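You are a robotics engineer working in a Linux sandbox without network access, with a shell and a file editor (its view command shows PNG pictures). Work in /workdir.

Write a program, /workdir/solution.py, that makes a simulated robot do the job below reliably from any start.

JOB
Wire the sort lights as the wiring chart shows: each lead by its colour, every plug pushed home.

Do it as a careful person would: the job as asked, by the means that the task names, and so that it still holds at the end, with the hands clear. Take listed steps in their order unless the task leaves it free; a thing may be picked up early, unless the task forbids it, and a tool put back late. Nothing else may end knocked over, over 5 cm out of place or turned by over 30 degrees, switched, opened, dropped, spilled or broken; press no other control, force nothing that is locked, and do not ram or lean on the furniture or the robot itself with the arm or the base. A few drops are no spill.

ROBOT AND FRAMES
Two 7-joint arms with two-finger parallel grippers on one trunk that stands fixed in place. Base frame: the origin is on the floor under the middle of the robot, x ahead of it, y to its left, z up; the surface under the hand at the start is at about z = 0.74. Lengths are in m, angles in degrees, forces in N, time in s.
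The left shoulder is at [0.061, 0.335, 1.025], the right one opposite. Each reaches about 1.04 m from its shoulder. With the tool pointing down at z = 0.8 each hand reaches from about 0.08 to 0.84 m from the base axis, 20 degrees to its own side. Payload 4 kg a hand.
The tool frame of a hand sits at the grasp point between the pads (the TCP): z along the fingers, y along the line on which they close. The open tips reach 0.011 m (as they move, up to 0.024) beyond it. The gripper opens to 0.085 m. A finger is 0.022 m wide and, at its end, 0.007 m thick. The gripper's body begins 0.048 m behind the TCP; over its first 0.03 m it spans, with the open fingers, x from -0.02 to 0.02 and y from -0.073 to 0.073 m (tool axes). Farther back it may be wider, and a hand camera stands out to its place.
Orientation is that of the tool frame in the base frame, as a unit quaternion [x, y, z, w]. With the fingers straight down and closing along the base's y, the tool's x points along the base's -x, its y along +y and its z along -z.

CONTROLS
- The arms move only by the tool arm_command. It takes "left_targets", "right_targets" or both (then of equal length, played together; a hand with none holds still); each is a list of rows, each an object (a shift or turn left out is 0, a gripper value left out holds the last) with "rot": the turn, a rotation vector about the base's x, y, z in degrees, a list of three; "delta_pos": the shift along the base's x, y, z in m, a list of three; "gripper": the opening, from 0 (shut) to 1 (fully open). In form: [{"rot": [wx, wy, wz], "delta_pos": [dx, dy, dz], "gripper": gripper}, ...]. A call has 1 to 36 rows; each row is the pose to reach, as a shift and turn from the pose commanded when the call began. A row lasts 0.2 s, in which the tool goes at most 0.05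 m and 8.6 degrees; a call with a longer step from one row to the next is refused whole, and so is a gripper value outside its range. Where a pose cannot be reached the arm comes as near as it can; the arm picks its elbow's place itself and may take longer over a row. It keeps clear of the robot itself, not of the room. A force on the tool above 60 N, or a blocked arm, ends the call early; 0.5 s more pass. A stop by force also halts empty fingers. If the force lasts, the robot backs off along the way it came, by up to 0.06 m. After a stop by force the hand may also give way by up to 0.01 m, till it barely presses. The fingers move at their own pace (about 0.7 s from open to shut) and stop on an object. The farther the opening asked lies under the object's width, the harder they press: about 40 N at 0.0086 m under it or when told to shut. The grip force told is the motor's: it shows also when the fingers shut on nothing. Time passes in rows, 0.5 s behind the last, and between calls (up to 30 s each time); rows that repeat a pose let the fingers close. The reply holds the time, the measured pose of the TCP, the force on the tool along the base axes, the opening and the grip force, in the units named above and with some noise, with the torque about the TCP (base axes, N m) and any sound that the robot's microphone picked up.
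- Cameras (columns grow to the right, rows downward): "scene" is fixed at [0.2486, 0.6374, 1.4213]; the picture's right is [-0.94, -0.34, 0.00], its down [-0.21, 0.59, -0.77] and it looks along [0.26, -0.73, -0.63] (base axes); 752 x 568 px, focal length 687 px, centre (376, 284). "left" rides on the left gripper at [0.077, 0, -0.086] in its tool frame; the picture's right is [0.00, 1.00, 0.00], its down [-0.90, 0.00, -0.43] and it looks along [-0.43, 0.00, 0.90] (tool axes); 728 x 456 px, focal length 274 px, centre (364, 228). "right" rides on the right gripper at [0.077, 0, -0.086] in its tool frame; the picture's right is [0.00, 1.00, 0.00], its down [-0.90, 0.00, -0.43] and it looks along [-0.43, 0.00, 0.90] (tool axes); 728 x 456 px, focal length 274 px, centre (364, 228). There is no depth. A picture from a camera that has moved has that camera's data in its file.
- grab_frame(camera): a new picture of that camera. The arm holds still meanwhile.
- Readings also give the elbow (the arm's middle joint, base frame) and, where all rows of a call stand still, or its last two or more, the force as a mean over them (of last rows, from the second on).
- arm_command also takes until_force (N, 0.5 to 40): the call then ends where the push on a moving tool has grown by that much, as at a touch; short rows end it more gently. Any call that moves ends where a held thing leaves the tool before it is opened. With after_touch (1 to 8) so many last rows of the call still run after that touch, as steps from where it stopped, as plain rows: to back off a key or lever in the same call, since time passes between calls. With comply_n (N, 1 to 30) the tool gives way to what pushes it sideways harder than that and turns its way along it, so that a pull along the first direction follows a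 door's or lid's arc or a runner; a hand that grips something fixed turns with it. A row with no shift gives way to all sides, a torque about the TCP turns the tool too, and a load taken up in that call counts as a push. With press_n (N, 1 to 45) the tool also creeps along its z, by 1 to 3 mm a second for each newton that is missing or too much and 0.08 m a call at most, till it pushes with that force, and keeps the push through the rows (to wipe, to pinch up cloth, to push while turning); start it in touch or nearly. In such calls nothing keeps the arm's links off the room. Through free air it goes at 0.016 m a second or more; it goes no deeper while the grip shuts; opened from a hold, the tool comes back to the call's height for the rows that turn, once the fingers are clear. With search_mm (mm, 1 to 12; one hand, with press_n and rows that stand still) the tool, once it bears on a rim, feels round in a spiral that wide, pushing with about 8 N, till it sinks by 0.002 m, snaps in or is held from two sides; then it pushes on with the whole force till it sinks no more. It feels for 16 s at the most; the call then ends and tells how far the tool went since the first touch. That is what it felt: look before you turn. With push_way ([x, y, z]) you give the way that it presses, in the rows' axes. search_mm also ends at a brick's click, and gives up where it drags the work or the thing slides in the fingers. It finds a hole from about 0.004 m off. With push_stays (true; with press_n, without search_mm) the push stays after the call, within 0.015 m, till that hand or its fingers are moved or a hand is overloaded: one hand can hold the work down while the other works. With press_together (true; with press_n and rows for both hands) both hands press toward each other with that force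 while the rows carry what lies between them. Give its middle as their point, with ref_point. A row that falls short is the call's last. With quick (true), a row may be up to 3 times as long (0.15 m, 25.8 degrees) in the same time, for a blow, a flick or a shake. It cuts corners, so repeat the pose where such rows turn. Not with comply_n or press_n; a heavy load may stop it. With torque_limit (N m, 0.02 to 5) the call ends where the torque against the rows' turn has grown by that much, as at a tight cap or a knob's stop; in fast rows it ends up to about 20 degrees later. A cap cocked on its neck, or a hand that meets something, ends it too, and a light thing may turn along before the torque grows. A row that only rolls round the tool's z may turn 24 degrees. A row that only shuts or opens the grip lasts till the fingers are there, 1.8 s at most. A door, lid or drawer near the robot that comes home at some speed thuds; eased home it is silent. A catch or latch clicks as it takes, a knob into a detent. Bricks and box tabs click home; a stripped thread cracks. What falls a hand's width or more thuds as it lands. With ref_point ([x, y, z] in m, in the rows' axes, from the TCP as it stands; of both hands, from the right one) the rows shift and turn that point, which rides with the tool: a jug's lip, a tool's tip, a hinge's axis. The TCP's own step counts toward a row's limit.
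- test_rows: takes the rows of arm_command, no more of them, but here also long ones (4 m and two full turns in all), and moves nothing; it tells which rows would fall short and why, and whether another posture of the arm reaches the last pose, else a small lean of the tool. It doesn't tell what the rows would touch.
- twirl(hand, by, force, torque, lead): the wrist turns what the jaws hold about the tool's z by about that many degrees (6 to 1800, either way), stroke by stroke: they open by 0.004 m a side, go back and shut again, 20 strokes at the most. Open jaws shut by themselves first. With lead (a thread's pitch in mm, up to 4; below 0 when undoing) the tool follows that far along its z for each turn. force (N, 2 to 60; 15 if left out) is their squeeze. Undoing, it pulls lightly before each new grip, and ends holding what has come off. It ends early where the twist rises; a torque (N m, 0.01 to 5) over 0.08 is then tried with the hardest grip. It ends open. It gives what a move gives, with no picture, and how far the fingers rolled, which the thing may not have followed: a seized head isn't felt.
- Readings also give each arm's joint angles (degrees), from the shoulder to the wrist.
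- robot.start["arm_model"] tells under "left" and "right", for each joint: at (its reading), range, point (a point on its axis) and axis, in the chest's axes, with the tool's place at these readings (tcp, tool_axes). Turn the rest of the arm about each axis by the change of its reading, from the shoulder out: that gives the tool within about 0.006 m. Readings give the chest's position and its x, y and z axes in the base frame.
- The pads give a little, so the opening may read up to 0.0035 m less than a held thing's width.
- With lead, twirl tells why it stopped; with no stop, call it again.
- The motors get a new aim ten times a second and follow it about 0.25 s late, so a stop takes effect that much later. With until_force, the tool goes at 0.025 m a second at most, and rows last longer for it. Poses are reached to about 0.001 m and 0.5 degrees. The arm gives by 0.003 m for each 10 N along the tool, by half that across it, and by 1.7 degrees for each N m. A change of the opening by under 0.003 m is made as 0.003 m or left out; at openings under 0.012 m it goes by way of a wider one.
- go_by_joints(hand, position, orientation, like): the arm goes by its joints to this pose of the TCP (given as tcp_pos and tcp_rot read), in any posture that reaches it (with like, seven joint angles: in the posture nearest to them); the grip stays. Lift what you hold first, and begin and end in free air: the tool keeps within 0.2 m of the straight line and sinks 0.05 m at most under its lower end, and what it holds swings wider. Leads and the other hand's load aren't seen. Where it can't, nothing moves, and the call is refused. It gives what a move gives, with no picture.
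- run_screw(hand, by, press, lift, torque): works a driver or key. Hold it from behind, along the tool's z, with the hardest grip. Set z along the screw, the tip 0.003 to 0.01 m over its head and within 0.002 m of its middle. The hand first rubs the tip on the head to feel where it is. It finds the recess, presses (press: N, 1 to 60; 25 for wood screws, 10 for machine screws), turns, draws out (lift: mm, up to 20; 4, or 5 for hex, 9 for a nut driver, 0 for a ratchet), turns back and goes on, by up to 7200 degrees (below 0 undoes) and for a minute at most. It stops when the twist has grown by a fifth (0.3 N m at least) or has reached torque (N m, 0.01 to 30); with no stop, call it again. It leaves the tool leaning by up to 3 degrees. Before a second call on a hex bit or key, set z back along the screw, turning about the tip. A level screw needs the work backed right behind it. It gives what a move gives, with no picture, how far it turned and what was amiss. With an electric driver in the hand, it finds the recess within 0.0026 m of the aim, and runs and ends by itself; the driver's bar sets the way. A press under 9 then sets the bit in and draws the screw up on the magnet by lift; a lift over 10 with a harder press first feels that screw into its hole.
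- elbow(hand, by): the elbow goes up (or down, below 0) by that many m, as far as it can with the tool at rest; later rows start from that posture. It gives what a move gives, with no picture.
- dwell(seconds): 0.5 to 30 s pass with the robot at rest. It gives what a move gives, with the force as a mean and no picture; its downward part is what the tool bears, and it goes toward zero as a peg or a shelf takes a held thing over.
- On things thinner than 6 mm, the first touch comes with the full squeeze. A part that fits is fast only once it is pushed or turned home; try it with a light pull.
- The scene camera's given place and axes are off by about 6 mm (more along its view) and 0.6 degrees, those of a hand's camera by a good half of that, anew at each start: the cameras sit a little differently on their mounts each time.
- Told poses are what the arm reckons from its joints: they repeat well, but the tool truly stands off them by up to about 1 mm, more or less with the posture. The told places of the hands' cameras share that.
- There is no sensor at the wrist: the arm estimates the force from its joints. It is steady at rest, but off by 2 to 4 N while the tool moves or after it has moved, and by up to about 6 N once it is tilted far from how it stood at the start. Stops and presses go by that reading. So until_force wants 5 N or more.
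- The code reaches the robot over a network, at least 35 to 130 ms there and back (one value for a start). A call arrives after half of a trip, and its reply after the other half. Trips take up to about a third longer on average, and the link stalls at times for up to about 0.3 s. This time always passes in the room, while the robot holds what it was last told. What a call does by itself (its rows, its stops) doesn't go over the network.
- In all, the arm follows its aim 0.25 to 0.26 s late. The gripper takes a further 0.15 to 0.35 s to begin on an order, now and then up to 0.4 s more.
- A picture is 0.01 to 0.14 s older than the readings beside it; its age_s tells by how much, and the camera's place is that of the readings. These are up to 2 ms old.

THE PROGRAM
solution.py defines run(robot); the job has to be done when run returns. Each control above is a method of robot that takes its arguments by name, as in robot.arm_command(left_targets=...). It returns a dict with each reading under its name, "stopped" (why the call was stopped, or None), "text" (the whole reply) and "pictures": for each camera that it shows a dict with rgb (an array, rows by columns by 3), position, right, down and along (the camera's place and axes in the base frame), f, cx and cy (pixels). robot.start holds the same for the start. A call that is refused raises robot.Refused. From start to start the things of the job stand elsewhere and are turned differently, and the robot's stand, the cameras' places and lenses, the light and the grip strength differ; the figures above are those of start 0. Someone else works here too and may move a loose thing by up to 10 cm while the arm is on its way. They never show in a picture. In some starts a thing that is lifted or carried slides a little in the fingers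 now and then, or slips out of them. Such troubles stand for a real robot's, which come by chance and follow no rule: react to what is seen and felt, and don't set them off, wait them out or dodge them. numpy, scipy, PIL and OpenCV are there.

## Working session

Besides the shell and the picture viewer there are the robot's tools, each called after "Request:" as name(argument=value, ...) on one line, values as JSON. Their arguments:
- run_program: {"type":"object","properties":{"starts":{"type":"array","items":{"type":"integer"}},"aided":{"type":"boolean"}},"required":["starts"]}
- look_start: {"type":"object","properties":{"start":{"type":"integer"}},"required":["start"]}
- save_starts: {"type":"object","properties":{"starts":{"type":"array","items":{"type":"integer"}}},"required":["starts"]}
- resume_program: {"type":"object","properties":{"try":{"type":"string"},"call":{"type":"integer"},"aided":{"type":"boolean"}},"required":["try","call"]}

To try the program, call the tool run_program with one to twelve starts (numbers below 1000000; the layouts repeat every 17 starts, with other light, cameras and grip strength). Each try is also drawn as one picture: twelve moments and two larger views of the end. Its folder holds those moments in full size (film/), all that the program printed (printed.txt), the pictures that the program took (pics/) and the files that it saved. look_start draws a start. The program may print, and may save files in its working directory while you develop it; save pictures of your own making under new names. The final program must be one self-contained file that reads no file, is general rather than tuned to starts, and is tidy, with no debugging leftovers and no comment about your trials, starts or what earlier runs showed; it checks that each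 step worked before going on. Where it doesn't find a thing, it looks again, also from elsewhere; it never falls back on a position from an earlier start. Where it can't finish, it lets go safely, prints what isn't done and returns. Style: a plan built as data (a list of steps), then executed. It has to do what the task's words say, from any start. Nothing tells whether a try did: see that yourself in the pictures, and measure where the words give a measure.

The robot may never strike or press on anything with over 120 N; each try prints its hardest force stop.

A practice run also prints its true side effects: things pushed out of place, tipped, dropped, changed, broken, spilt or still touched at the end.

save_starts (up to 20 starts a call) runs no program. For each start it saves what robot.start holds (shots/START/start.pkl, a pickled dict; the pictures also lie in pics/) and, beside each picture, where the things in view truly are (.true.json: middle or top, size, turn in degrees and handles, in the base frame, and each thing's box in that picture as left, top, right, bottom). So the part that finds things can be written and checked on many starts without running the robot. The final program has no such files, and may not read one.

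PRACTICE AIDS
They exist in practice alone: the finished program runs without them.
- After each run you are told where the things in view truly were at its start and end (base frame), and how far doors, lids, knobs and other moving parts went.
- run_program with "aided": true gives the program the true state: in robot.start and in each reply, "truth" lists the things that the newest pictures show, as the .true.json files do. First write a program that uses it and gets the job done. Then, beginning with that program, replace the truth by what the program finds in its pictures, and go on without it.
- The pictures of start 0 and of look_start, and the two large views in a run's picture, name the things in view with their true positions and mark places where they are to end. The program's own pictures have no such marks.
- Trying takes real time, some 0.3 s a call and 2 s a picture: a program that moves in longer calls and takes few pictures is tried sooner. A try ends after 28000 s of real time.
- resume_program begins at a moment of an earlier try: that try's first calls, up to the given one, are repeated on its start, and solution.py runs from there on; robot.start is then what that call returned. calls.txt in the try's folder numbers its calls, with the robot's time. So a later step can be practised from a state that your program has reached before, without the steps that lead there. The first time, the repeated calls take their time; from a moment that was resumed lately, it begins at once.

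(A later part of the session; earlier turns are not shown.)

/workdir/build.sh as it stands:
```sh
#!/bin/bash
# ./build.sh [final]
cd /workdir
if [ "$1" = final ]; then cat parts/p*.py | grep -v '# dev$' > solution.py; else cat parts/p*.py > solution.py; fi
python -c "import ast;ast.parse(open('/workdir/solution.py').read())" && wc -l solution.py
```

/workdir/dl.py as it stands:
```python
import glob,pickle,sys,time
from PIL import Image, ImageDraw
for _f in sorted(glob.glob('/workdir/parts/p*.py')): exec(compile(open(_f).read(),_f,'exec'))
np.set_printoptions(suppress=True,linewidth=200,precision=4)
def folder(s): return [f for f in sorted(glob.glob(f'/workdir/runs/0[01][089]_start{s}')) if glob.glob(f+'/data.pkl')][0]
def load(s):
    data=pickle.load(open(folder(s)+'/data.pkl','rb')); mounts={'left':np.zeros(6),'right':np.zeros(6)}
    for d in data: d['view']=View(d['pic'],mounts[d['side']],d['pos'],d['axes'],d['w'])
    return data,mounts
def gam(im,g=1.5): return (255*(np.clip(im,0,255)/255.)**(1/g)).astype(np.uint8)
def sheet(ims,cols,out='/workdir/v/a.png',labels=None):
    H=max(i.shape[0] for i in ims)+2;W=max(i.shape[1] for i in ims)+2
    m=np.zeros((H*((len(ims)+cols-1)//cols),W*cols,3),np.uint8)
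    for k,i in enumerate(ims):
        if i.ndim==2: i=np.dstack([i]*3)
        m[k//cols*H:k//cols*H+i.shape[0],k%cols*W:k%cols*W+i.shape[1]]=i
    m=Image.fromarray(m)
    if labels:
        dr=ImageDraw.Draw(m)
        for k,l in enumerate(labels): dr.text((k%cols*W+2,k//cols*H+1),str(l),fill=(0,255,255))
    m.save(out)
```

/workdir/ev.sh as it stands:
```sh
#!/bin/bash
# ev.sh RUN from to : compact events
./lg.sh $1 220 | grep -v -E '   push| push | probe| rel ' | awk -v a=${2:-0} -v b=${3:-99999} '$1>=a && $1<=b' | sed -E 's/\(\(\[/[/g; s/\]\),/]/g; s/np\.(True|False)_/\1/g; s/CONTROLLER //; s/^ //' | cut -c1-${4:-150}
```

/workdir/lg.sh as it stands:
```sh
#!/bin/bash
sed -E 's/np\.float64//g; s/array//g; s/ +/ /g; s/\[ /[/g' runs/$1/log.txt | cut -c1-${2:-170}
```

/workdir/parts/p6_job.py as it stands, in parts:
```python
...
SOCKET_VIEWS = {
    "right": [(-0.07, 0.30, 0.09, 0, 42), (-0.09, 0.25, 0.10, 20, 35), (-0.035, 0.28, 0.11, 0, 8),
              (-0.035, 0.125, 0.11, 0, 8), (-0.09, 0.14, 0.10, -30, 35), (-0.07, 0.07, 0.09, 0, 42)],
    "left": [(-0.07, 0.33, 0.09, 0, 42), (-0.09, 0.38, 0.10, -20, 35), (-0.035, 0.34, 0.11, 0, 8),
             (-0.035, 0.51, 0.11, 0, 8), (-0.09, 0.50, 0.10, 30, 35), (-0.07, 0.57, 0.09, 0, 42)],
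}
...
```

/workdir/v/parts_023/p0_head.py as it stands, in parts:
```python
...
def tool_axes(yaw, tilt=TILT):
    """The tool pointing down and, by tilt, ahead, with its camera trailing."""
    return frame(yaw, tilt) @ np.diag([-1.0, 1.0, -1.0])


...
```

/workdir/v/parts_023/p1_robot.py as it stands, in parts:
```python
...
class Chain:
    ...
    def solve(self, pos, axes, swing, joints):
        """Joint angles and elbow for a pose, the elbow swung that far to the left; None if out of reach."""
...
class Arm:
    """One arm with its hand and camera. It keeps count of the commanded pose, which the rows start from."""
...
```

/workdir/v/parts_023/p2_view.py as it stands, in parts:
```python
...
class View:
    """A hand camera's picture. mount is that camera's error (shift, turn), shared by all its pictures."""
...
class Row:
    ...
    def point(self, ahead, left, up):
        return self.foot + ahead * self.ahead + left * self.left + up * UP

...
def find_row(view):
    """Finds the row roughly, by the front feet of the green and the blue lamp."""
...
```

View /workdir/runs/023_start121/pics/003_right.png

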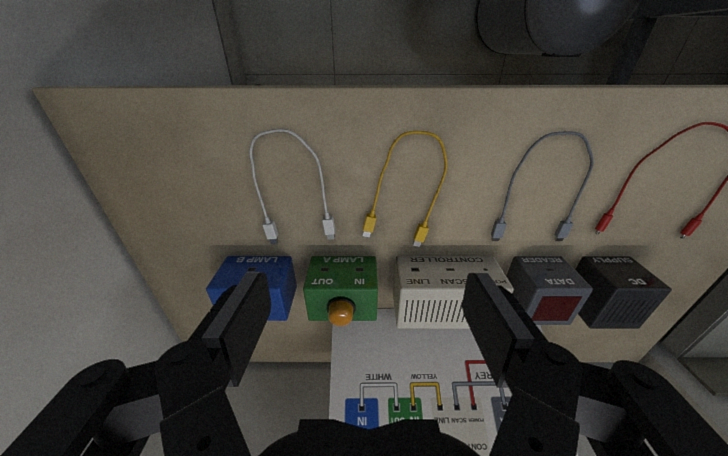

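```bash
cd /workdir && cat > t21.py <<'E'
import pickle, numpy as np, dev, solution as S
np.set_printoptions(suppress=True,linewidth=200,precision=3)
st=pickle.load(open('shots/121/start.pkl','rb'))
class R: start=st
arm=S.Arm(R,'right')
p=dev.load('runs/023_start121/pics/003_right.png')
v=S.View(p,np.zeros(6),np.array([0.47,-0.2,1.06]),S.tool_axes(0,8),0.085)
row=S.find_row(v); print(row.foot,row.yaw, st['chest position'], arm.chain.points[1], arm.chain.limits)
poses=[(row.point(-S.LOOKOUT_BACK,S.ROW_MIDDLE,S.LOOKOUT_HEIGHT),S.tool_axes(row.yaw,25))]+[(row.point(a,l,u),S.tool_axes(row.yaw+y,t)) for a,l,u,y,t in S.SOCKET_VIEWS['right']]
print('span',row.foot[1]-0.145)
for swing in (0.0, 0.06, -0.06, 0.12, -0.12, 0.18, -0.18, 0.23, -0.23):
    j=arm.chain.rest; print('swing',swing)
    for pos,axes in poses:
        f=arm.chain.solve(pos,axes,swing,j)
        if f is None: print('  none'); break
        j=f[0]; print('  ',np.degrees(j).round(0),f[1])
E
python t21.py
```

```text
[ 0.71  -0.397  0.74 ] 0.0 [0.0, -0.0001, 1.0247] [ 0.064 -0.327  1.025] [[-175.  175.]
 [-126.  126.]
 [-175.  175.]
 [   2.  145.]
 [-175.  175.]
 [-117.  117.]
 [-175.  175.]]
span -0.541980891719745
swing 0.0
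   [210. -21. 178.  99.  21.  40. 134.] [ 0.182 -0.238  1.417]
   [209. -43. 181. 108. 115.  20.  41.] [ 0.299 -0.174  1.334]
   [194. -36. 180. 113. 219.   5. -34.] [ 0.298 -0.252  1.363]
   [198. -51. 180.  65. 183. -57. -20.] [ 0.364 -0.212  1.291]
   [183. -46. 179.  74. 181. -51.  -4.] [ 0.362 -0.295  1.316]
   [ 199.  -38.  180.  108.  252.  -27. -113.] [ 0.302 -0.229  1.354]
   [ 177.  -38.  181.  121.  367.  -21. -184.] [ 0.322 -0.325  1.355]
swing 0.06
   [232. -23. 208.  98.   1.  39. 152.] [ 0.151 -0.187  1.41 ]
   [221. -44. 199. 108. -50. -10. 200.] [ 0.268 -0.123  1.327]
   [208. -38. 200. 112.  75. -15. 106.] [ 0.281 -0.194  1.356]
   [209. -52. 203.  64. 162. -59.  -7.] [ 0.345 -0.155  1.28 ]
   [194. -48. 201.  74. 161. -54.  10.] [ 0.358 -0.236  1.307]
   [212. -40. 199. 107. 232. -17. -97.] [ 0.28  -0.173  1.347]
   [ 190.  -40.  199.  120.  390.  -24. -212.] [ 0.322 -0.265  1.348]
swing -0.06
   [189. -23. 149.  99.  38.  45. 120.] [ 0.219 -0.286  1.412]
   [198. -44. 163. 108. 112.  31.  50.] [ 0.332 -0.225  1.329]
   [181. -38. 161. 113. 125.   8.  65.] [ 0.316 -0.309  1.358]
   [188. -52. 157.  65.  24.  59. 148.] [ 0.387 -0.268  1.283]
   [172. -48. 158.  75.  21.  53. 162.] [ 0.37  -0.355  1.309]
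   [186. -40. 162. 108.  82.  37.  62.] [ 0.325 -0.284  1.349]
   [164. -40. 163. 121. 163.  23.  25.] [ 0.323 -0.385  1.349]
swing 0.12
   [247. -29. 232.  97. -20.  41. 169.] [ 0.126 -0.132  1.39 ]
   [232. -48. 215. 107.  25.  -6. 119.] [ 0.238 -0.072  1.306]
   [220. -42. 218. 112.  79. -26.  96.] [ 0.266 -0.136  1.336]
   [218. -58. 227.  63. 139. -66.   5.] [ 0.331 -0.096  1.246]
   [205. -52. 223.  73. 141. -60.  22.] [ 0.358 -0.176  1.278]
   [223. -44. 218. 107. 185. -12. -54.] [ 0.261 -0.116  1.326]
   [202. -43. 216. 120. 224.  31. -53.] [ 0.324 -0.205  1.328]
swing -0.12
   [175. -29. 126. 100.  52.  53. 108.] [ 0.262 -0.331  1.394]
   [187. -48. 147. 109. 112.  42.  56.] [ 0.365 -0.275  1.31 ]
   [169. -42. 143. 114. 110.  19.  85.] [ 0.337 -0.366  1.34 ]
   [179. -58. 134.  66.  45.  65. 136.] [ 0.414 -0.322  1.253]
   [162. -53. 137.  75.  41.  59. 149.] [ 0.382 -0.414  1.283]
   [175. -44. 144. 109.  89.  49.  59.] [ 0.35  -0.339  1.33 ]
   [153. -44. 146. 122. 145.  29.  48.] [ 0.325 -0.445  1.331]
swing 0.18
   [256. -38. 252.  97. -40.  49. 185.] [ 0.109 -0.072  1.353]
   [ 242.  -54.  232.  107. -112.   16.  249.] [ 0.209 -0.019  1.267]
   [ 230.  -48.  235.  111. -102.   38.  270.] [ 0.254 -0.077  1.3  ]
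   [226. -71. 261.  63. -71.  83. 196.] [ 0.328 -0.034  1.157]
   [213. -62. 248.  73. -61.  73. 212.] [ 0.366 -0.115  1.217]
   [233. -51. 235. 106. -48.  18. 173.] [ 0.245 -0.058  1.288]
   [ 212.  -50.  232.  120. -127.   40.  292.] [ 0.326 -0.146  1.294]
swing -0.18
   [168. -38. 108. 100.  65.  64. 100.] [ 0.312 -0.369  1.359]
   [178. -54. 131. 109. 114.  54.  62.] [ 0.399 -0.325  1.274]
   [160. -49. 127. 114. 107.  32.  93.] [ 0.361 -0.422  1.305]
   [172. -69. 106.  66.  71.  80. 125.] [ 0.45  -0.373  1.178]
   [155. -62. 115.  76.  61.  70. 138.] [ 0.4   -0.473  1.227]
   [166. -51. 127. 109.  94.  62.  59.] [ 0.377 -0.393  1.294]
   [144. -50. 131. 122. 134.  38.  64.] [ 0.329 -0.506  1.297]
swing 0.23
   [ 84.  47.  89. 100. -54.  58. 195.] [ 0.105 -0.023  1.309]
   [  71.   61.   65.  109. -108.   26.  237.] [0.19  0.017 1.224]
   [  59.   55.   68.  114. -104.   49.  266.] [ 0.248 -0.036  1.259]
  none
swing -0.23
   [166. -48.  94. 100.  74.  77.  94.] [ 0.364 -0.394  1.309]
   [172. -63. 117. 109. 116.  66.  68.] [ 0.429 -0.366  1.224]
   [155. -57. 114. 114. 108.  44.  98.] [ 0.383 -0.467  1.257]
  none
```

```bash
cd /workdir && cp solution.py v/solution_023_final.py && ./build.sh
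```

```text
1344 solution.py
```

```bash
cd /workdir && cat > t22.py <<'E'
import pickle, glob, numpy as np, sys
np.set_printoptions(suppress=True,linewidth=200,precision=2)
for f in sorted(glob.glob('shots/*/start.pkl'),key=lambda f:int(f.split('/')[1])):
    n=int(f.split('/')[1])
    if n<int(sys.argv[1]): continue
    st=pickle.load(open(f,'rb'))
    print(n,n%17,np.array(st['left_joint angles']).round(0).astype(int),np.array(st['right_joint angles']).round(0).astype(int),np.array(st['left_tcp_pos']),np.array(st['right_tcp_pos']))
E
python t22.py 0
```

```text
0 0 [  8  18 -28  77   8  87 145] [ -7  16 -42  80  10  88 147] [0.44 0.14 1.1 ] [ 0.43 -0.17  1.12]
1 1 [ -6  23 -29  84  11  76 156] [-32  34 -73  84  32  86 139] [0.5  0.22 1.03] [ 0.48 -0.25  1.05]
2 2 [ 16  22 -23  79   8  81 141] [  28   35   64   77  -31   86 -146] [0.45 0.09 1.06] [ 0.55 -0.39  1.03]
3 3 [-48  32 -81  93  32  82 144] [ 17  22 -22  74   8  85 141] [0.45 0.31 1.04] [ 0.45 -0.09  1.08]
4 4 [  7  17 -27  79   8  85 146] [-21  18 -59  81  15  90 143] [0.44 0.14 1.09] [ 0.42 -0.19  1.12]
5 5 [  7  20 -31  76  10  87 143] [-34  26 -64  87  23  82 150] [0.44 0.12 1.1 ] [ 0.47 -0.28  1.06]
6 6 [  4  17 -30  80   8  86 146] [-11  18 -48  83  13  85 143] [0.43 0.15 1.1 ] [ 0.43 -0.17  1.09]
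7 7 [  7  19 -30  77  10  86 143] [-38  19 -75  89  19  86 142] [0.44 0.13 1.09] [ 0.4  -0.22  1.09]
8 8 [  9  18 -25  86   8  78 146] [-29  21 -72  83  20  90 138] [0.44 0.14 1.05] [ 0.42 -0.2   1.11]
9 9 [ -4  29 -39  77  18  81 146] [-38  32 -75  88  32  84 141] [0.51 0.18 1.04] [ 0.47 -0.27  1.05]
10 10 [ -3  30 -39  74  19  82 145] [-40  28 -74  82  26  89 148] [0.52 0.16 1.04] [ 0.46 -0.29  1.09]
11 11 [  4  21 -36  81  12  82 141] [-40  32 -77  89  31  84 142] [0.44 0.12 1.07] [ 0.46 -0.28  1.04]
12 12 [ 12  19 -23  79   7  84 145] [-16  15 -49  86  11  84 147] [0.44 0.12 1.08] [ 0.42 -0.19  1.09]
13 13 [ 20  22 -19  71   7  88 142] [  40   27   67   84  -25   85 -153] [0.45 0.08 1.09] [ 0.5  -0.35  1.06]
14 14 [-12  28 -46  78  20  82 147] [  3  22 -39  82  14  80 138] [0.5  0.2  1.05] [ 0.44 -0.12  1.06]
15 15 [-15  24 -60  85  21  83 135] [-27  31 -65  83  28  84 142] [0.43 0.16 1.07] [ 0.49 -0.24  1.05]
16 16 [-21  26 -48  89  20  74 150] [-19  19 -57  85  16  85 142] [0.48 0.25 1.01] [ 0.42 -0.18  1.09]
120 1 [  7  19 -30  79   9  85 144] [ -9  18 -45  87  13  80 143] [0.44 0.13 1.09] [ 0.43 -0.16  1.06]
121 2 [ 21  23 -19  66   7  92 141] [124 -26  79  92  26  93 135] [0.45 0.08 1.12] [ 0.39 -0.25  1.11]
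```

Request:
save_starts(starts=[300,301,302,303,304,305,306,307,308,309,310,311,312,313,314,315,316,317,318,319])

```text
shots/300: start.pkl, pics/000_scene.true.json, pics/000_right.true.json, pics/000_left.true.json
shots/301: start.pkl, pics/000_scene.true.json, pics/000_right.true.json, pics/000_left.true.json
shots/302: start.pkl, pics/000_scene.true.json, pics/000_right.true.json, pics/000_left.true.json
shots/303: start.pkl, pics/000_scene.true.json, pics/000_right.true.json, pics/000_left.true.json
shots/304: start.pkl, pics/000_scene.true.json, pics/000_right.true.json, pics/000_left.true.json
shots/305: start.pkl, pics/000_scene.true.json, pics/000_right.true.json, pics/000_left.true.json
shots/306: start.pkl, pics/000_scene.true.json, pics/000_right.true.json, pics/000_left.true.json
shots/307: start.pkl, pics/000_scene.true.json, pics/000_right.true.json, pics/000_left.true.json
shots/308: start.pkl, pics/000_scene.true.json, pics/000_right.true.json, pics/000_left.true.json
shots/309: start.pkl, pics/000_scene.true.json, pics/000_right.true.json, pics/000_left.true.json
shots/310: start.pkl, pics/000_scene.true.json, pics/000_right.true.json, pics/000_left.true.json
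shots/311: start.pkl, pics/000_scene.true.json, pics/000_right.true.json, pics/000_left.true.json
shots/312: start.pkl, pics/000_scene.true.json, pics/000_right.true.json, pics/000_left.true.json
shots/313: start.pkl, pics/000_scene.true.json, pics/000_right.true.json, pics/000_left.true.json
shots/314: start.pkl, pics/000_scene.true.json, pics/000_right.true.json, pics/000_left.true.json
shots/315: start.pkl, pics/000_scene.true.json, pics/000_right.true.json, pics/000_left.true.json
shots/316: start.pkl, pics/000_scene.true.json, pics/000_right.true.json, pics/000_left.true.json
shots/317: start.pkl, pics/000_scene.true.json, pics/000_right.true.json, pics/000_left.true.json
shots/318: start.pkl, pics/000_scene.true.json, pics/000_right.true.json, pics/000_left.true.json
shots/319: start.pkl, pics/000_scene.true.json, pics/000_right.true.json, pics/000_left.true.json
```

Request:
save_starts(starts=[320,321,322,323,324,325,326,327,328,329,330,331,332,333,334,335,336,337,338,339])

```text
shots/320: start.pkl, pics/000_scene.true.json, pics/000_right.true.json, pics/000_left.true.json
shots/321: start.pkl, pics/000_scene.true.json, pics/000_right.true.json, pics/000_left.true.json
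shots/322: start.pkl, pics/000_scene.true.json, pics/000_right.true.json, pics/000_left.true.json
shots/323: start.pkl, pics/000_scene.true.json, pics/000_right.true.json, pics/000_left.true.json
shots/324: start.pkl, pics/000_scene.true.json, pics/000_right.true.json, pics/000_left.true.json
shots/325: start.pkl, pics/000_scene.true.json, pics/000_right.true.json, pics/000_left.true.json
shots/326: start.pkl, pics/000_scene.true.json, pics/000_right.true.json, pics/000_left.true.json
shots/327: start.pkl, pics/000_scene.true.json, pics/000_right.true.json, pics/000_left.true.json
shots/328: start.pkl, pics/000_scene.true.json, pics/000_right.true.json, pics/000_left.true.json
shots/329: start.pkl, pics/000_scene.true.json, pics/000_right.true.json, pics/000_left.true.json
shots/330: start.pkl, pics/000_scene.true.json, pics/000_right.true.json, pics/000_left.true.json
shots/331: start.pkl, pics/000_scene.true.json, pics/000_right.true.json, pics/000_left.true.json
shots/332: start.pkl, pics/000_scene.true.json, pics/000_right.true.json, pics/000_left.true.json
shots/333: start.pkl, pics/000_scene.true.json, pics/000_right.true.json, pics/000_left.true.json
shots/334: start.pkl, pics/000_scene.true.json, pics/000_right.true.json, pics/000_left.true.json
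shots/335: start.pkl, pics/000_scene.true.json, pics/000_right.true.json, pics/000_left.true.json
shots/336: start.pkl, pics/000_scene.true.json, pics/000_right.true.json, pics/000_left.true.json
shots/337: start.pkl, pics/000_scene.true.json, pics/000_right.true.json, pics/000_left.true.json
shots/338: start.pkl, pics/000_scene.true.json, pics/000_right.true.json, pics/000_left.true.json
shots/339: start.pkl, pics/000_scene.true.json, pics/000_right.true.json, pics/000_left.true.json
```

Request:
save_starts(starts=[342,359,376,393,410,427,444,353,370,387,404,421,438,345,362,379,355,372,389,406])

```text
shots/342: start.pkl, pics/000_scene.true.json, pics/000_right.true.json, pics/000_left.true.json
shots/359: start.pkl, pics/000_scene.true.json, pics/000_right.true.json, pics/000_left.true.json
shots/376: start.pkl, pics/000_scene.true.json, pics/000_right.true.json, pics/000_left.true.json
shots/393: start.pkl, pics/000_scene.true.json, pics/000_right.true.json, pics/000_left.true.json
shots/410: start.pkl, pics/000_scene.true.json, pics/000_right.true.json, pics/000_left.true.json
shots/427: start.pkl, pics/000_scene.true.json, pics/000_right.true.json, pics/000_left.true.json
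shots/444: start.pkl, pics/000_scene.true.json, pics/000_right.true.json, pics/000_left.true.json
shots/353: start.pkl, pics/000_scene.true.json, pics/000_right.true.json, pics/000_left.true.json
shots/370: start.pkl, pics/000_scene.true.json, pics/000_right.true.json, pics/000_left.true.json
shots/387: start.pkl, pics/000_scene.true.json, pics/000_right.true.json, pics/000_left.true.json
shots/404: start.pkl, pics/000_scene.true.json, pics/000_right.true.json, pics/000_left.true.json
shots/421: start.pkl, pics/000_scene.true.json, pics/000_right.true.json, pics/000_left.true.json
shots/438: start.pkl, pics/000_scene.true.json, pics/000_right.true.json, pics/000_left.true.json
shots/345: start.pkl, pics/000_scene.true.json, pics/000_right.true.json, pics/000_left.true.json
shots/362: start.pkl, pics/000_scene.true.json, pics/000_right.true.json, pics/000_left.true.json
shots/379: start.pkl, pics/000_scene.true.json, pics/000_right.true.json, pics/000_left.true.json
shots/355: start.pkl, pics/000_scene.true.json, pics/000_right.true.json, pics/000_left.true.json
shots/372: start.pkl, pics/000_scene.true.json, pics/000_right.true.json, pics/000_left.true.json
shots/389: start.pkl, pics/000_scene.true.json, pics/000_right.true.json, pics/000_left.true.json
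shots/406: start.pkl, pics/000_scene.true.json, pics/000_right.true.json, pics/000_left.true.json
```

```bash
cd /workdir && python t22.py 300 | sort -k2,2n -k1,1n | cut -c1-110
```

```text
306 0 [  6  18 -29  81   9  83 144] [-24  18 -60  87  16  84 143] [0.44 0.13 1.08] [ 0.42 -0.19  1.08]
323 0 [ 10  20 -29  73  10  89 142] [-19  19 -59  81  16  89 141] [0.45 0.11 1.11] [ 0.42 -0.18  1.11]
307 1 [ -5  31 -41  78  20  78 144] [-13  17 -47  89  12  80 145] [0.52 0.17 1.02] [ 0.42 -0.18  1.07]
324 1 [ -4  13 -33  85   7  84 152] [-26  32 -68  80  30  87 140] [0.42 0.19 1.1 ] [ 0.49 -0.23  1.06]
308 2 [ -6  27 -37  78  16  80 150] [-33  34 -76  83  33  88 138] [0.51 0.19 1.04] [ 0.48 -0.25  1.06]
325 2 [ -3  21 -43  85  15  80 139] [-36  32 -73  88  31  82 141] [0.44 0.14 1.06] [ 0.47 -0.27  1.04]
342 2 [ -9  21 -49  84  16  83 139] [-27  31 -63  85  28  81 142] [0.43 0.15 1.07] [ 0.49 -0.24  1.03]
359 2 [  0  30 -34  76  17  79 146] [-39  34 -80  85  33  89 140] [0.52 0.16 1.02] [ 0.47 -0.28  1.07]
376 2 [  4  18 -30  85   9  79 145] [-46  22 -87  88  22  91 140] [0.44 0.14 1.06] [ 0.39 -0.24  1.11]
393 2 [ 18  24 -23  78   9  80 139] [-27  17 -62  88  15  84 145] [0.45 0.08 1.05] [ 0.41 -0.2   1.09]
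410 2 [  0  18 -37  77  11  89 144] [  30   26   53   85  -21   79 -156] [0.44 0.14 1.11] [ 0.51 -0.36  1.03]
427 2 [ 18  23 -21  79   8  79 141] [-36  30 -62  89  27  77 151] [0.45 0.08 1.05] [ 0.49 -0.31  1.01]
444 2 [ -9  29 -43  80  20  78 146] [-36  32 -71  88  30  82 142] [0.51 0.19 1.02] [ 0.47 -0.27  1.04]
309 3 [-39  22 -81  87  21  89 139] [ 14  22 -25  74   9  87 141] [0.4  0.22 1.11] [ 0.45 -0.1   1.09]
326 3 [-36  24 -64  85  22  84 152] [  6  18 -32  74  10  90 144] [0.46 0.28 1.07] [ 0.44 -0.13  1.12]
310 4 [ -5  15 -36  86   9  82 148] [-27  32 -67  81  29  86 141] [0.42 0.18 1.08] [ 0.49 -0.24  1.06]
327 4 [ -3  30 -39  75  19  81 145] [-37  35 -81  82  34  91 138] [0.52 0.17 1.03] [ 0.47 -0.27  1.07]
311 5 [ 16  22 -23  80   9  80 141] [-29  29 -65  82  26  85 144] [0.45 0.09 1.05] [ 0.48 -0.25  1.06]
328 5 [  6  16 -26  78   7  88 148] [-38  31 -73  88  30  83 144] [0.43 0.15 1.11] [ 0.47 -0.28  1.04]
345 5 [  7  21 -32  82  11  80 140] [-35  35 -79  82  34  91 138] [0.44 0.12 1.06] [ 0.48 -0.26  1.07]
362 5 [ 12  23 -28  83  11  77 140] [-26  33 -66  82  30  84 140] [0.45 0.1  1.04] [ 0.49 -0.23  1.04]
379 5 [ 18  24 -23  77   9  82 140] [-25  29 -60  82  25  83 145] [0.45 0.08 1.06] [ 0.49 -0.24  1.05]
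312 6 [ -9  23 -32  87  13  73 156] [-17  16 -51  88  12  82 146] [0.49 0.23 1.01] [ 0.42 -0.19  1.08]
329 6 [  7  18 -28  80   8  84 145] [ -6  17 -42  79  11  88 145] [0.44 0.14 1.09] [ 0.43 -0.16  1.11]
313 7 [-13  30 -50  78  22  82 144] [ -9  18 -45  85  12  83 144] [0.51 0.2  1.04] [ 0.43 -0.17  1.08]
330 7 [ -4  22 -25  82   9  79 158] [-38  35 -82  82  34  92 138] [0.5  0.22 1.05] [ 0.47 -0.27  1.08]
314 8 [ -7  25 -35  79  14  80 152] [-26  32 -63  86  28  79 141] [0.5  0.21 1.05] [ 0.49 -0.23  1.02]
331 8 [-23  34 -67  78  31  88 139] [-16  32 -53  83  25  78 142] [0.5  0.22 1.06] [ 0.5  -0.2   1.01]
315 9 [  7  22 -33  82  12  79 140] [-30  22 -72  87  21  86 138] [0.45 0.11 1.05] [ 0.41 -0.2   1.09]
332 9 [ -4  15 -36  82   9  86 148] [-37  20 -77  84  19  91 141] [0.43 0.17 1.1 ] [ 0.4  -0.22  1.12]
316 10 [ -5  15 -36  87   9  81 148] [-38  33 -76  87  32  85 141] [0.42 0.18 1.07] [ 0.47 -0.27  1.05]
333 10 [ -5  30 -39  78  18  79 146] [-36  20 -76  84  20  91 141] [0.52 0.17 1.03] [ 0.41 -0.21  1.12]
300 11 [  8  15 -22  80   5  86 150] [-43  17 -78  87  17  89 146] [0.43 0.16 1.1 ] [ 0.4  -0.23  1.12]
317 11 [  7  18 -29  75   9  89 145] [-30  33 -68  88  31  80 140] [0.44 0.13 1.11] [ 0.49 -0.24  1.02]
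334 11 [ -2  29 -36  75  17  81 146] [-38  34 -82  81  34  93 139] [0.52 0.16 1.04] [ 0.47 -0.27  1.08]
301 12 [  7  22 -32  81  12  81 140] [-40  18 -76  86  18  90 144] [0.45 0.11 1.06] [ 0.4  -0.23  1.12]
318 12 [ -3  27 -33  79  15  78 150] [ -9  18 -45  88  13  79 143] [0.51 0.18 1.03] [ 0.43 -0.17  1.06]
335 12 [ 11  20 -27  75   9  87 143] [-28  29 -63  83  25  84 145] [0.45 0.11 1.1 ] [ 0.48 -0.25  1.06]
302 13 [  2  16 -30  83   8  83 147] [-40  34 -84  83  34  92 139] [0.43 0.16 1.08] [ 0.47 -0.28  1.08]
319 13 [ 18  22 -20  76   8  84 142] [-35  34 -78  84  33  88 139] [0.45 0.09 1.07] [ 0.48 -0.26  1.06]
336 13 [ 13  21 -26  77   9  84 142] [-40  18 -76  89  18  87 144] [0.45 0.1  1.08] [ 0.4  -0.23  1.1 ]
353 13 [ 19  22 -20  67   7  92 142] [-46  36 -87  90  36  88 139] [0.45 0.09 1.12] [ 0.45 -0.3   1.05]
370 13 [ 17  22 -21  80   8  80 142] [-43  28 -78  82  28  92 148] [0.45 0.09 1.05] [ 0.46 -0.3   1.1 ]
387 13 [ 20  24 -20  78   8  79 140] [-52  35 -91  90  35  90 141] [0.45 0.08 1.04] [ 0.44 -0.32  1.07]
404 13 [ 17  22 -22  76   8  84 142] [-46  29 -81  83  29  92 147] [0.45 0.09 1.07] [ 0.45 -0.3   1.1 ]
421 13 [ 16  21 -23  72   8  88 142] [-43  33 -82  86  33  89 142] [0.45 0.09 1.1 ] [ 0.46 -0.29  1.07]
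438 13 [ -8  28 -42  77  18  82 147] [-33  38 -71  79  36  87 144] [0.51 0.19 1.04] [ 0.52 -0.29  1.04]
303 14 [  8  14 -21  81   5  86 151] [ -8  31 -44  80  21  78 144] [0.43 0.16 1.1 ] [ 0.51 -0.18  1.02]
320 14 [-37  32 -79  80  31  93 142] [ -1  18 -36  86  10  79 145] [0.47 0.27 1.1 ] [ 0.43 -0.16  1.06]
337 14 [-25  10 -50  88   8  85 155] [-17  18 -54  82  14  87 143] [0.4  0.23 1.11] [ 0.42 -0.18  1.1 ]
304 15 [ 19  23 -22  71   8  88 141] [-34  20 -74  85  19  89 140] [0.45 0.08 1.09] [ 0.41 -0.21  1.11]
321 15 [  5  20 -34  80  11  84 142] [-30  29 -66  82  27  86 144] [0.44 0.13 1.08] [ 0.48 -0.25  1.07]
338 15 [-16  24 -60  86  21  82 134] [-40  18 -76  90  18  86 144] [0.43 0.16 1.06] [ 0.4  -0.23  1.1 ]
355 15 [  7  20 -31  82  10  81 142] [-44  29 -80  82  28  92 147] [0.44 0.12 1.06] [ 0.45 -0.3   1.1 ]
372 15 [ -1  30 -35  77  17  78 146] [-35  35 -80  82  34  91 138] [0.52 0.16 1.02] [ 0.48 -0.26  1.07]
389 15 [ 16  21 -22  72   8  88 142] [-41  39 -72  82  37  85 150] [0.45 0.1  1.1 ] [ 0.52 -0.35  1.02]
406 15 [ -3  20 -42  84  13  81 142] [-30  33 -68  88  31  80 140] [0.44 0.15 1.07] [ 0.48 -0.25  1.02]
305 16 [-38  42 -90  86  42  92 131] [-25  32 -63  84  28  81 141] [0.47 0.27 1.05] [ 0.49 -0.23  1.03]
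322 16 [-39  35 -85  79  35  96 139] [ -2  19 -40  81  12  84 142] [0.47 0.28 1.1 ] [ 0.44 -0.15  1.09]
339 16 [ -5  17 -39  86  10  81 146] [-21  32 -61  80  28  84 141] [0.43 0.17 1.07] [ 0.5  -0.21  1.05]
```

Request:
run_program(starts=[120])

```text
start 120: the program ran to its end; ended at 796 s after 578 calls; force stops 1, the hardest at 90 N; side effects: none; picture: runs/028_start120/film.png
truly, at the start (base frame, m): red lead middle [0.439, 0.164, 0.744]; red plug middle [0.485, 0.282, 0.746], turned -56.0 degrees; red plug middle [0.566, 0.159, 0.747], turned -59.0 degrees; grey lead middle [0.501, 0.059, 0.743]; grey plug middle [0.612, 0.092, 0.745], turned -104.0 degrees; grey plug middle [0.586, -0.016, 0.745], turned -100.0 degrees; yellow lead middle [0.483, -0.072, 0.743]; yellow plug middle [0.592, -0.087, 0.747], turned -122.0 degrees; yellow plug middle [0.544, -0.163, 0.747], turned -122.0 degrees; white lead middle [0.349, -0.267, 0.735]; white plug middle [0.456, -0.234, 0.747], turned -99.0 degrees; white plug middle [0.44, -0.333, 0.747], turned -99.0 degrees
truly, at the end (base frame, m): red lead middle [0.543, 0.174, 0.765]; red plug middle [0.634, 0.29, 0.779], turned -91.0 degrees; red plug middle [0.633, 0.055, 0.78], turned -89.0 degrees; grey lead middle [0.541, 0.08, 0.764]; grey plug middle [0.634, 0.165, 0.78], turned -90.0 degrees; grey plug middle [0.634, -0.005, 0.78], turned -90.0 degrees; yellow lead middle [0.539, -0.113, 0.761]; yellow plug middle [0.636, -0.065, 0.78], turned -90.0 degrees; yellow plug middle [0.636, -0.16, 0.78], turned -90.0 degrees; white lead middle [0.539, -0.283, 0.761]; white plug middle [0.636, -0.22, 0.78], turned -90.0 degrees; white plug middle [0.636, -0.345, 0.78], turned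 -90.0 degrees
plug_in READER DATA: the grey plug has to be laid in a better place first.
plug_in READER DATA: the grey plug has to be laid in a better place first.
Letting go where it is: the left hand met something.
let_go: the left hand met something.
let_go: the left hand was stopped in row 4 (left hand): the force on the tool passed its limit at 90 N (the readings are from after the stop); the commanded pose is now the measured one.
plug_in READER DATA: the grey plug has to be laid in a better place first.
All eight plugs are home.
```

```bash
cd /workdir && ./ev.sh 028_start120 90 420 210; grep -n "dev$" parts/*.py | cut -c1-150 | head -50
```

```text
95.1 #16 look for white [[0.439, -0.332] -10, 0.82, 0.03), [0.456, -0.232] -9, 0.79, 0.03)]
95.1 order ['DC', 'POWER', 'DATA', 'SCAN', 'LINE', 'IN', 'OUT', 'BIN'] 3.0477 left {('OWER', 'DATA'): 2.1}
95.1 STEP plug_in SUPPLY DC
132.3 #17 look for red [[0.484, 0.283] 34, 0.88, 0.03), [0.566, 0.16 ] 31, 0.84, 0.03)]
139.7 #18 hover [0.4848 0.2836 0.7465] 33.9 match 0.9656 room 0.03 15 (0.013, (0.027), 0, 15, 34) [-14. 38. -42. 119. 64. 41. 72.]
146.4 closed 0.0127
147.4 #19 gripped red w 0.0127 44.0 F [-1.7 1.8 0.1] dz 0.0003 fit-plug [-0.7 0.5 0. ] in hand [-2.4 0.5 22.4] 0.955
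158.0 slip 0 0.7626 0.7626
158.0 #20 hold w 0.0127
163.5 entered 0 0 [3.7 -0.1 -0.3] F [-4.3 2.4 1.5]
167.9 pushed True [1. -0.3 -0.3] F [-15. 3.2 5.3]
174.1 #21 seat SUPPLY DC [0.8 0.2 0. ] 0.9594
174.1 STEP plug_in POWER
181.3 #22 look for red [[0.572, 0.156] 8, 0.89, 0.03)]
188.2 #23 hover [0.5728 0.1567 0.7465] 8.1 match 0.9721 room 0.03 16 (0.013, (0.027), 0, 15, 8) [-2. 46. -41. 100. 58. 44. 102.]
196.1 closed 0.0127
197.1 #24 gripped red w 0.0127 43.9 F [0. 1.1 0. ] dz -0.0 fit-plug [-0.5 0.5 0. ] in hand [-2.3 0.5 22.1] 0.9729
207.3 slip -1 0.7382 0.7114
207.3 #25 hold w 0.0127
210.3 entered 0 0 [3.9 -0.3 -0.2] F [-6.9 1.5 -0.5]
215.5 pushed True [0.9 -0.3 -0.4] F [-20.5 5.5 3. ]
222.3 #26 seat POWER [1.2 0.2 0. ] 0.9617
222.3 STEP plug_in READER DATA
230.8 #27 look for grey [[0.586, -0.015] -11, 0.82, 0.03), [0.612, 0.093] -13, 0.78, 0.019)]
239.9 #28 hover [0.6114 0.0924 0.7455] -14.4 match 0.8375 room 0.03 4 (0.007, 0.018, 1, 0, -14) [5. 58. -41. 68. 38. 66. 146.]
245.9 closed 0.0072
246.9 #29 gripped grey w 0.0072 43.1 F [-0.1 2.2 1.7] dz 0.0002 fit-plug [0. 0. 0.] in hand [-27.5 0. 19.8] 0.1335
246.9 SETBACK the grey plug has to be laid in a better place first
247.8 lay down [0.5589 0.1524 0.7401] 0.0126
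260.9 STEP plug_in READER DATA
266.5 #30 look for grey [[0.586, -0.014] -11, 0.81, 0.03), [0.561, 0.155] 11, 0.73, 0.03)]
276.5 #31 hover [0.5604 0.1536 0.7455] 9.0 match 0.7933 room 0.03 13 (0.017, (0.031), 0, 15, 9) [-0. 45. -40. 102. 58. 44. 97.]
282.9 closed 0.0172
284.0 #32 gripped grey w 0.0172 43.7 F [0.2 1.5 0.4] dz 0.0003 fit-plug [2.6 1.1 0. ] in hand [-5.5 1.1 24.1] 0.4077
284.0 SETBACK the grey plug has to be laid in a better place first
284.8 lay down [0.479 0.185 0.7401] 0.0
289.9 SHORT [15.1 -11.4 6.6] [-1.4 -2.5 0.6] [28.6 -16. -1.6] [-2. 38. -38. 120. 72. 30. 88.]
296.1 SHORT [6.3 1.5 -2.9] [-0.1 -0.7 0.5] [17.9 0. -7.6] [-7. 34. -44. 116. 61. 36. 100.]
301.5 TEXT left ['stopped in row 4 (left hand): the force on the tool passed its limit at 90 N (the readings are from after the stop); the commanded pose is now the measured one']
301.5 STEP plug_in READER DATA
302.9 SHORT [-4.1 -0.3 2.9] [0.1 0.5 -0.3] [0.5 4.4 0. ] [-21. 20. -61. 110. 38. 49. 119.]
309.9 #33 look for grey [[0.585, -0.014] -15, 0.85, 0.03), [0.513, 0.186] 37, 0.7, -0.007)]
317.2 #34 hover [0.5112 0.1838 0.7455] 38.4 match 0.7183 room -0.0075 15 (0.004, 0.018, 1, 0, 38) [3. 41. -23. 98. 21. 46. 106.]
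324.1 closed 0.0029
325.2 #35 gripped grey w 0.0029 43.7 F [0.6 2.1 -0.2] dz -0.0001 fit-plug [0. 0. 0.] in hand [-44.8 0.5 18.5] 0.1755
325.2 SETBACK the grey plug has to be laid in a better place first
326.0 lay down [0.479 0.2439 0.7401] 0.0162
339.9 STEP plug_in READER DATA
345.5 #36 look for grey [[0.531, 0.047] -26, 0.81, 0.03), [0.479, 0.248] 13, 0.78, 0.03)]
354.3 #37 hover [0.4799 0.2472 0.7455] 13.5 match 0.8508 room 0.03 15 (0.017, (0.031), 0, 15, 13) [-11. 36. -39. 122. 66. 33. 87.]
360.7 closed 0.0168
361.7 #38 gripped grey w 0.0168 44.0 F [2.2 2.3 1.9] dz 0.0002 fit-plug [1.1 0.7 0. ] in hand [-4. 0.7 23.6] 0.798
373.4 slip 0 0.4983 0.4983
373.4 #39 hold w 0.0168
376.4 entered 0 0 [4.5 -0.2 -0.1] F [-6.1 1.8 1.2]
380.1 pushed True [2.2 -0.1 0.2] F [-13.3 3.5 2.6]
386.6 #40 seat READER DATA [0.8 0.2 0. ] 0.8061
386.6 STEP plug_in SCAN
395.4 #41 look for grey [[0.531, 0.047] -25, 0.81, 0.03)]
404.3 #42 hover [0.5315 0.0471 0.7455] -25.5 match 0.8484 room 0.03 15 (0.017, (0.031), 0, 15, -26) [-1. 52. -55. 101. 67. 48. 119.]
411.7 closed 0.0168
412.7 #43 gripped grey w 0.0168 43.9 F [1.3 1.9 1.4] dz -0.0001 fit-plug [0.2 0.7 0. ] in hand [-2.2 0.7 22.8] 0.6719
parts/p0_head.py:16:import sys; sys.path.insert(0, '/workdir'); from devlog import LOG  # dev
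parts/p1_robot.py:126:        LOG.reply(self)  # dev
parts/p1_robot.py:148:            before = self.reply[self.side + "_elbow"], self.pos  # dev
parts/p1_robot.py:151:            LOG("   tuck", before[0], self.reply[self.side + "_elbow"], ((self.pos - before[1]) * 1e3).round(1))  # dev
parts/p1_robot.py:165:            LOG("   SHORT", ((self.pos - pos) * 1e3).round(1), turn_between(axes, self.axes).round(1), self.force, np.round(self
parts/p1_robot.py:215:        LOG.picture(self, picture)  # dev
parts/p4_plugs.py:80:    LOG("   slip", likeness.argmax() - reach, likeness.max(), likeness[reach, 0])  # dev
parts/p6_job.py:37:        LOG.job = self  # dev
parts/p6_job.py:66:                LOG("   park refused", turn)  # dev
parts/p6_job.py:117:            LOG("sighted", side, len(sightings), Counter(socket[-4:] for _, socket, _ in sightings))  # dev
parts/p6_job.py:121:                LOG("calibrated", side, len(sightings), np.sort([np.linalg.norm(v.project(arm.sockets[n]) - p) for v, n, p in sigh
parts/p6_job.py:149:            LOG(LOG.n, "look for", colour, [(p.centre[:2].round(3), round(yaw_of(p.axes[:, 0])), round(float(self.scene.match(p)),
parts/p6_job.py:196:        LOG(LOG.n, "hover", plug.centre, yaw_of(plug.axes[:, 0]), "match", scene.match(plug), "room", scene.room(plug), len(ways),
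parts/p6_job.py:206:        LOG("   closed", arm.opening)  # dev
parts/p6_job.py:212:        squared = gripped  # dev
parts/p6_job.py:219:        LOG(LOG.n, "gripped", colour, "w", arm.opening, arm.reply[arm.side + "_grip_force"], "F", arm.force, "dz", arm.pos[2] - gr
parts/p6_job.py:241:        LOG(LOG.n, "hold", "w", self.arm.opening)  # dev
parts/p6_job.py:253:        LOG("entered", 0, 0, ((arm.pos - at_mouth) * 1e3).round(1), "F", arm.force)  # dev
parts/p6_job.py:269:        places = [place + LOG.offset(socket) for place in places]  # dev
parts/p6_job.py:274:            LOG("   TEXT unsure", socket, depths[-1])  # dev
parts/p6_job.py:295:            LOG("   push", ((arm.pos - home_pos) * 1e3).round(1), turn_between(axes, arm.axes).round(1), arm.force)  # dev
parts/p6_job.py:296:            if LOG.force_shoulder and arm.opening > 0.009 and not arm.heard_snap and -arm.force @ way > 8: break  # dev
parts/p6_job.py:299:        LOG("pushed", arm.heard_snap, ((arm.pos - home_pos) * 1e3).round(1), "F", arm.force)  # dev
parts/p6_job.py:319:        LOG("sleeve", arm.opening, arm.force)  # dev
parts/p6_job.py:351:            LOG(LOG.n, "seat", socket, ((plug.centre - seat.centre) * 1e3).round(1), match)  # dev
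parts/p6_job.py:354:                if LOG.all_views: continue  # dev
parts/p6_job.py:412:        LOG("lay down", spot, self.scene.clutter(spot, colour))  # dev
parts/p7_plan.py:30:    if is_dragged or is_in_the_way: LOG("  rel", first, later, is_dragged, is_in_the_way)  # dev
parts/p7_plan.py:44:    order = (max if LOG.worst else min)(permutations(sockets), key=trouble)  # dev
parts/p7_plan.py:45:    LOG("order", [socket.split()[-1] if socket != "LAMP B IN" else "BIN" for socket in order], trouble(order), "left", {(a[-4:], b
parts/p7_plan.py:46:    return order  # dev
parts/p7_plan.py:64:                LOG("STEP", step.action.__name__, *step.arguments)  # dev
parts/p7_plan.py:68:                import traceback; isinstance(setback, Setback) or LOG(traceback.format_exc())  # dev
parts/p7_plan.py:70:                LOG("SETBACK", setback)  # dev
```

```bash
cd /workdir && cat rv2.py rv.py | head -60; python rv.py 028_start120 mid 27 28 29 30 31 32 33 34 36; sed -n 225,275p runs/028_start120/calls.txt | tr '\n' ';'
```

```text
from rv import *
# rv2.py RUN:k RUN:k ... -> wide crops of the table
ims=[];lab=[]
for a in sys.argv[1:]:
    run,ks=a.split(':'); g=views(glob.glob('/workdir/runs/'+run+'*')[0].split('/')[-1] if not glob.glob('/workdir/runs/'+run) else run)
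    for k in ks.split(','):
        ims.append(gam(g(int(k)).rgb[::-1,::-1][60:380,134:594],1.3)); lab.append(run+':'+k)
sheet(ims,3,labels=lab)
from dl import *
def views(run):
    V=pickle.load(open(f'/workdir/runs/{run}/views.pkl','rb'))
    F=[f for f in sorted(glob.glob(f'/workdir/runs/{run}/pics/*.png'),key=lambda f:int(f.split('/')[-1].split('_')[0])) if '/000_' not in f]
    assert len(F)>=len(V),(len(F),len(V))
    def get(k):
        d=V[k]; p=dict(d['pic']); p['rgb']=np.array(Image.open(F[k]).convert('RGB'))
        v=View(p,d['mount'],d['pos'],d['axes'],d['w']); v.row=d['row'] and Row(*d['row']); v.sockets=d['sockets']; v.side=d['side']; return v
    get.n=len(V)
    return get
if __name__=='__main__':
    g=views(sys.argv[1]); mode=sys.argv[2]; ks=list(map(int,sys.argv[3:]))
    if mode=='crop': sheet([cv2.resize(gam(g(k).rgb[::-1,::-1][120:290,304:424],1.4),None,fx=2,fy=2,interpolation=cv2.INTER_CUBIC) for k in ks],6,labels=ks)
    if mode=='mid': sheet([gam(g(k).rgb[::-1,::-1][80:380,184:544],1.3) for k in ks],4,labels=ks)
    if mode=='full': sheet([gam(g(k).rgb[::-1,::-1],1.2) for k in ks],2,labels=ks)
225 309.9 s dwell;226 309.9 s grab_frame;227 313.8 s go_by_joints;228 315.0 s arm_command;229 316.1 s arm_command;230 317.2 s dwell;231 317.2 s grab_frame;232 319.3 s arm_command;233 320.1 s arm_command;234 322.8 s arm_command;235 324.1 s arm_command;236 325.2 s dwell;237 325.2 s grab_frame;238 326.0 s arm_command;239 327.3 s arm_command;240 328.6 s arm_command;241 329.6 s arm_command;242 330.9 s arm_command;243 332.1 s arm_command;244 334.0 s arm_command;245 335.2 s arm_command;246 336.5 s arm_command;247 337.6 s arm_command;248 339.1 s arm_command;249 339.9 s arm_command;250 342.9 s go_by_joints;251 344.5 s arm_command;252 345.5 s dwell;253 345.5 s grab_frame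;254 350.4 s go_by_joints;255 352.1 s arm_command;256 353.2 s arm_command;257 354.3 s dwell;258 354.3 s grab_frame;259 356.1 s arm_command;260 358.6 s arm_command;261 359.4 s arm_command;262 360.7 s arm_command;263 361.7 s dwell;264 361.8 s grab_frame;265 362.8 s arm_command;266 364.1 s arm_command;267 365.5 s arm_command;268 366.2 s arm_command;269 367.7 s arm_command;270 369.0 s arm_command;271 370.4 s arm_command;272 371.2 s arm_command;273 372.3 s arm_command;274 373.4 s dwell;275 373.4 s grab_frame;
```

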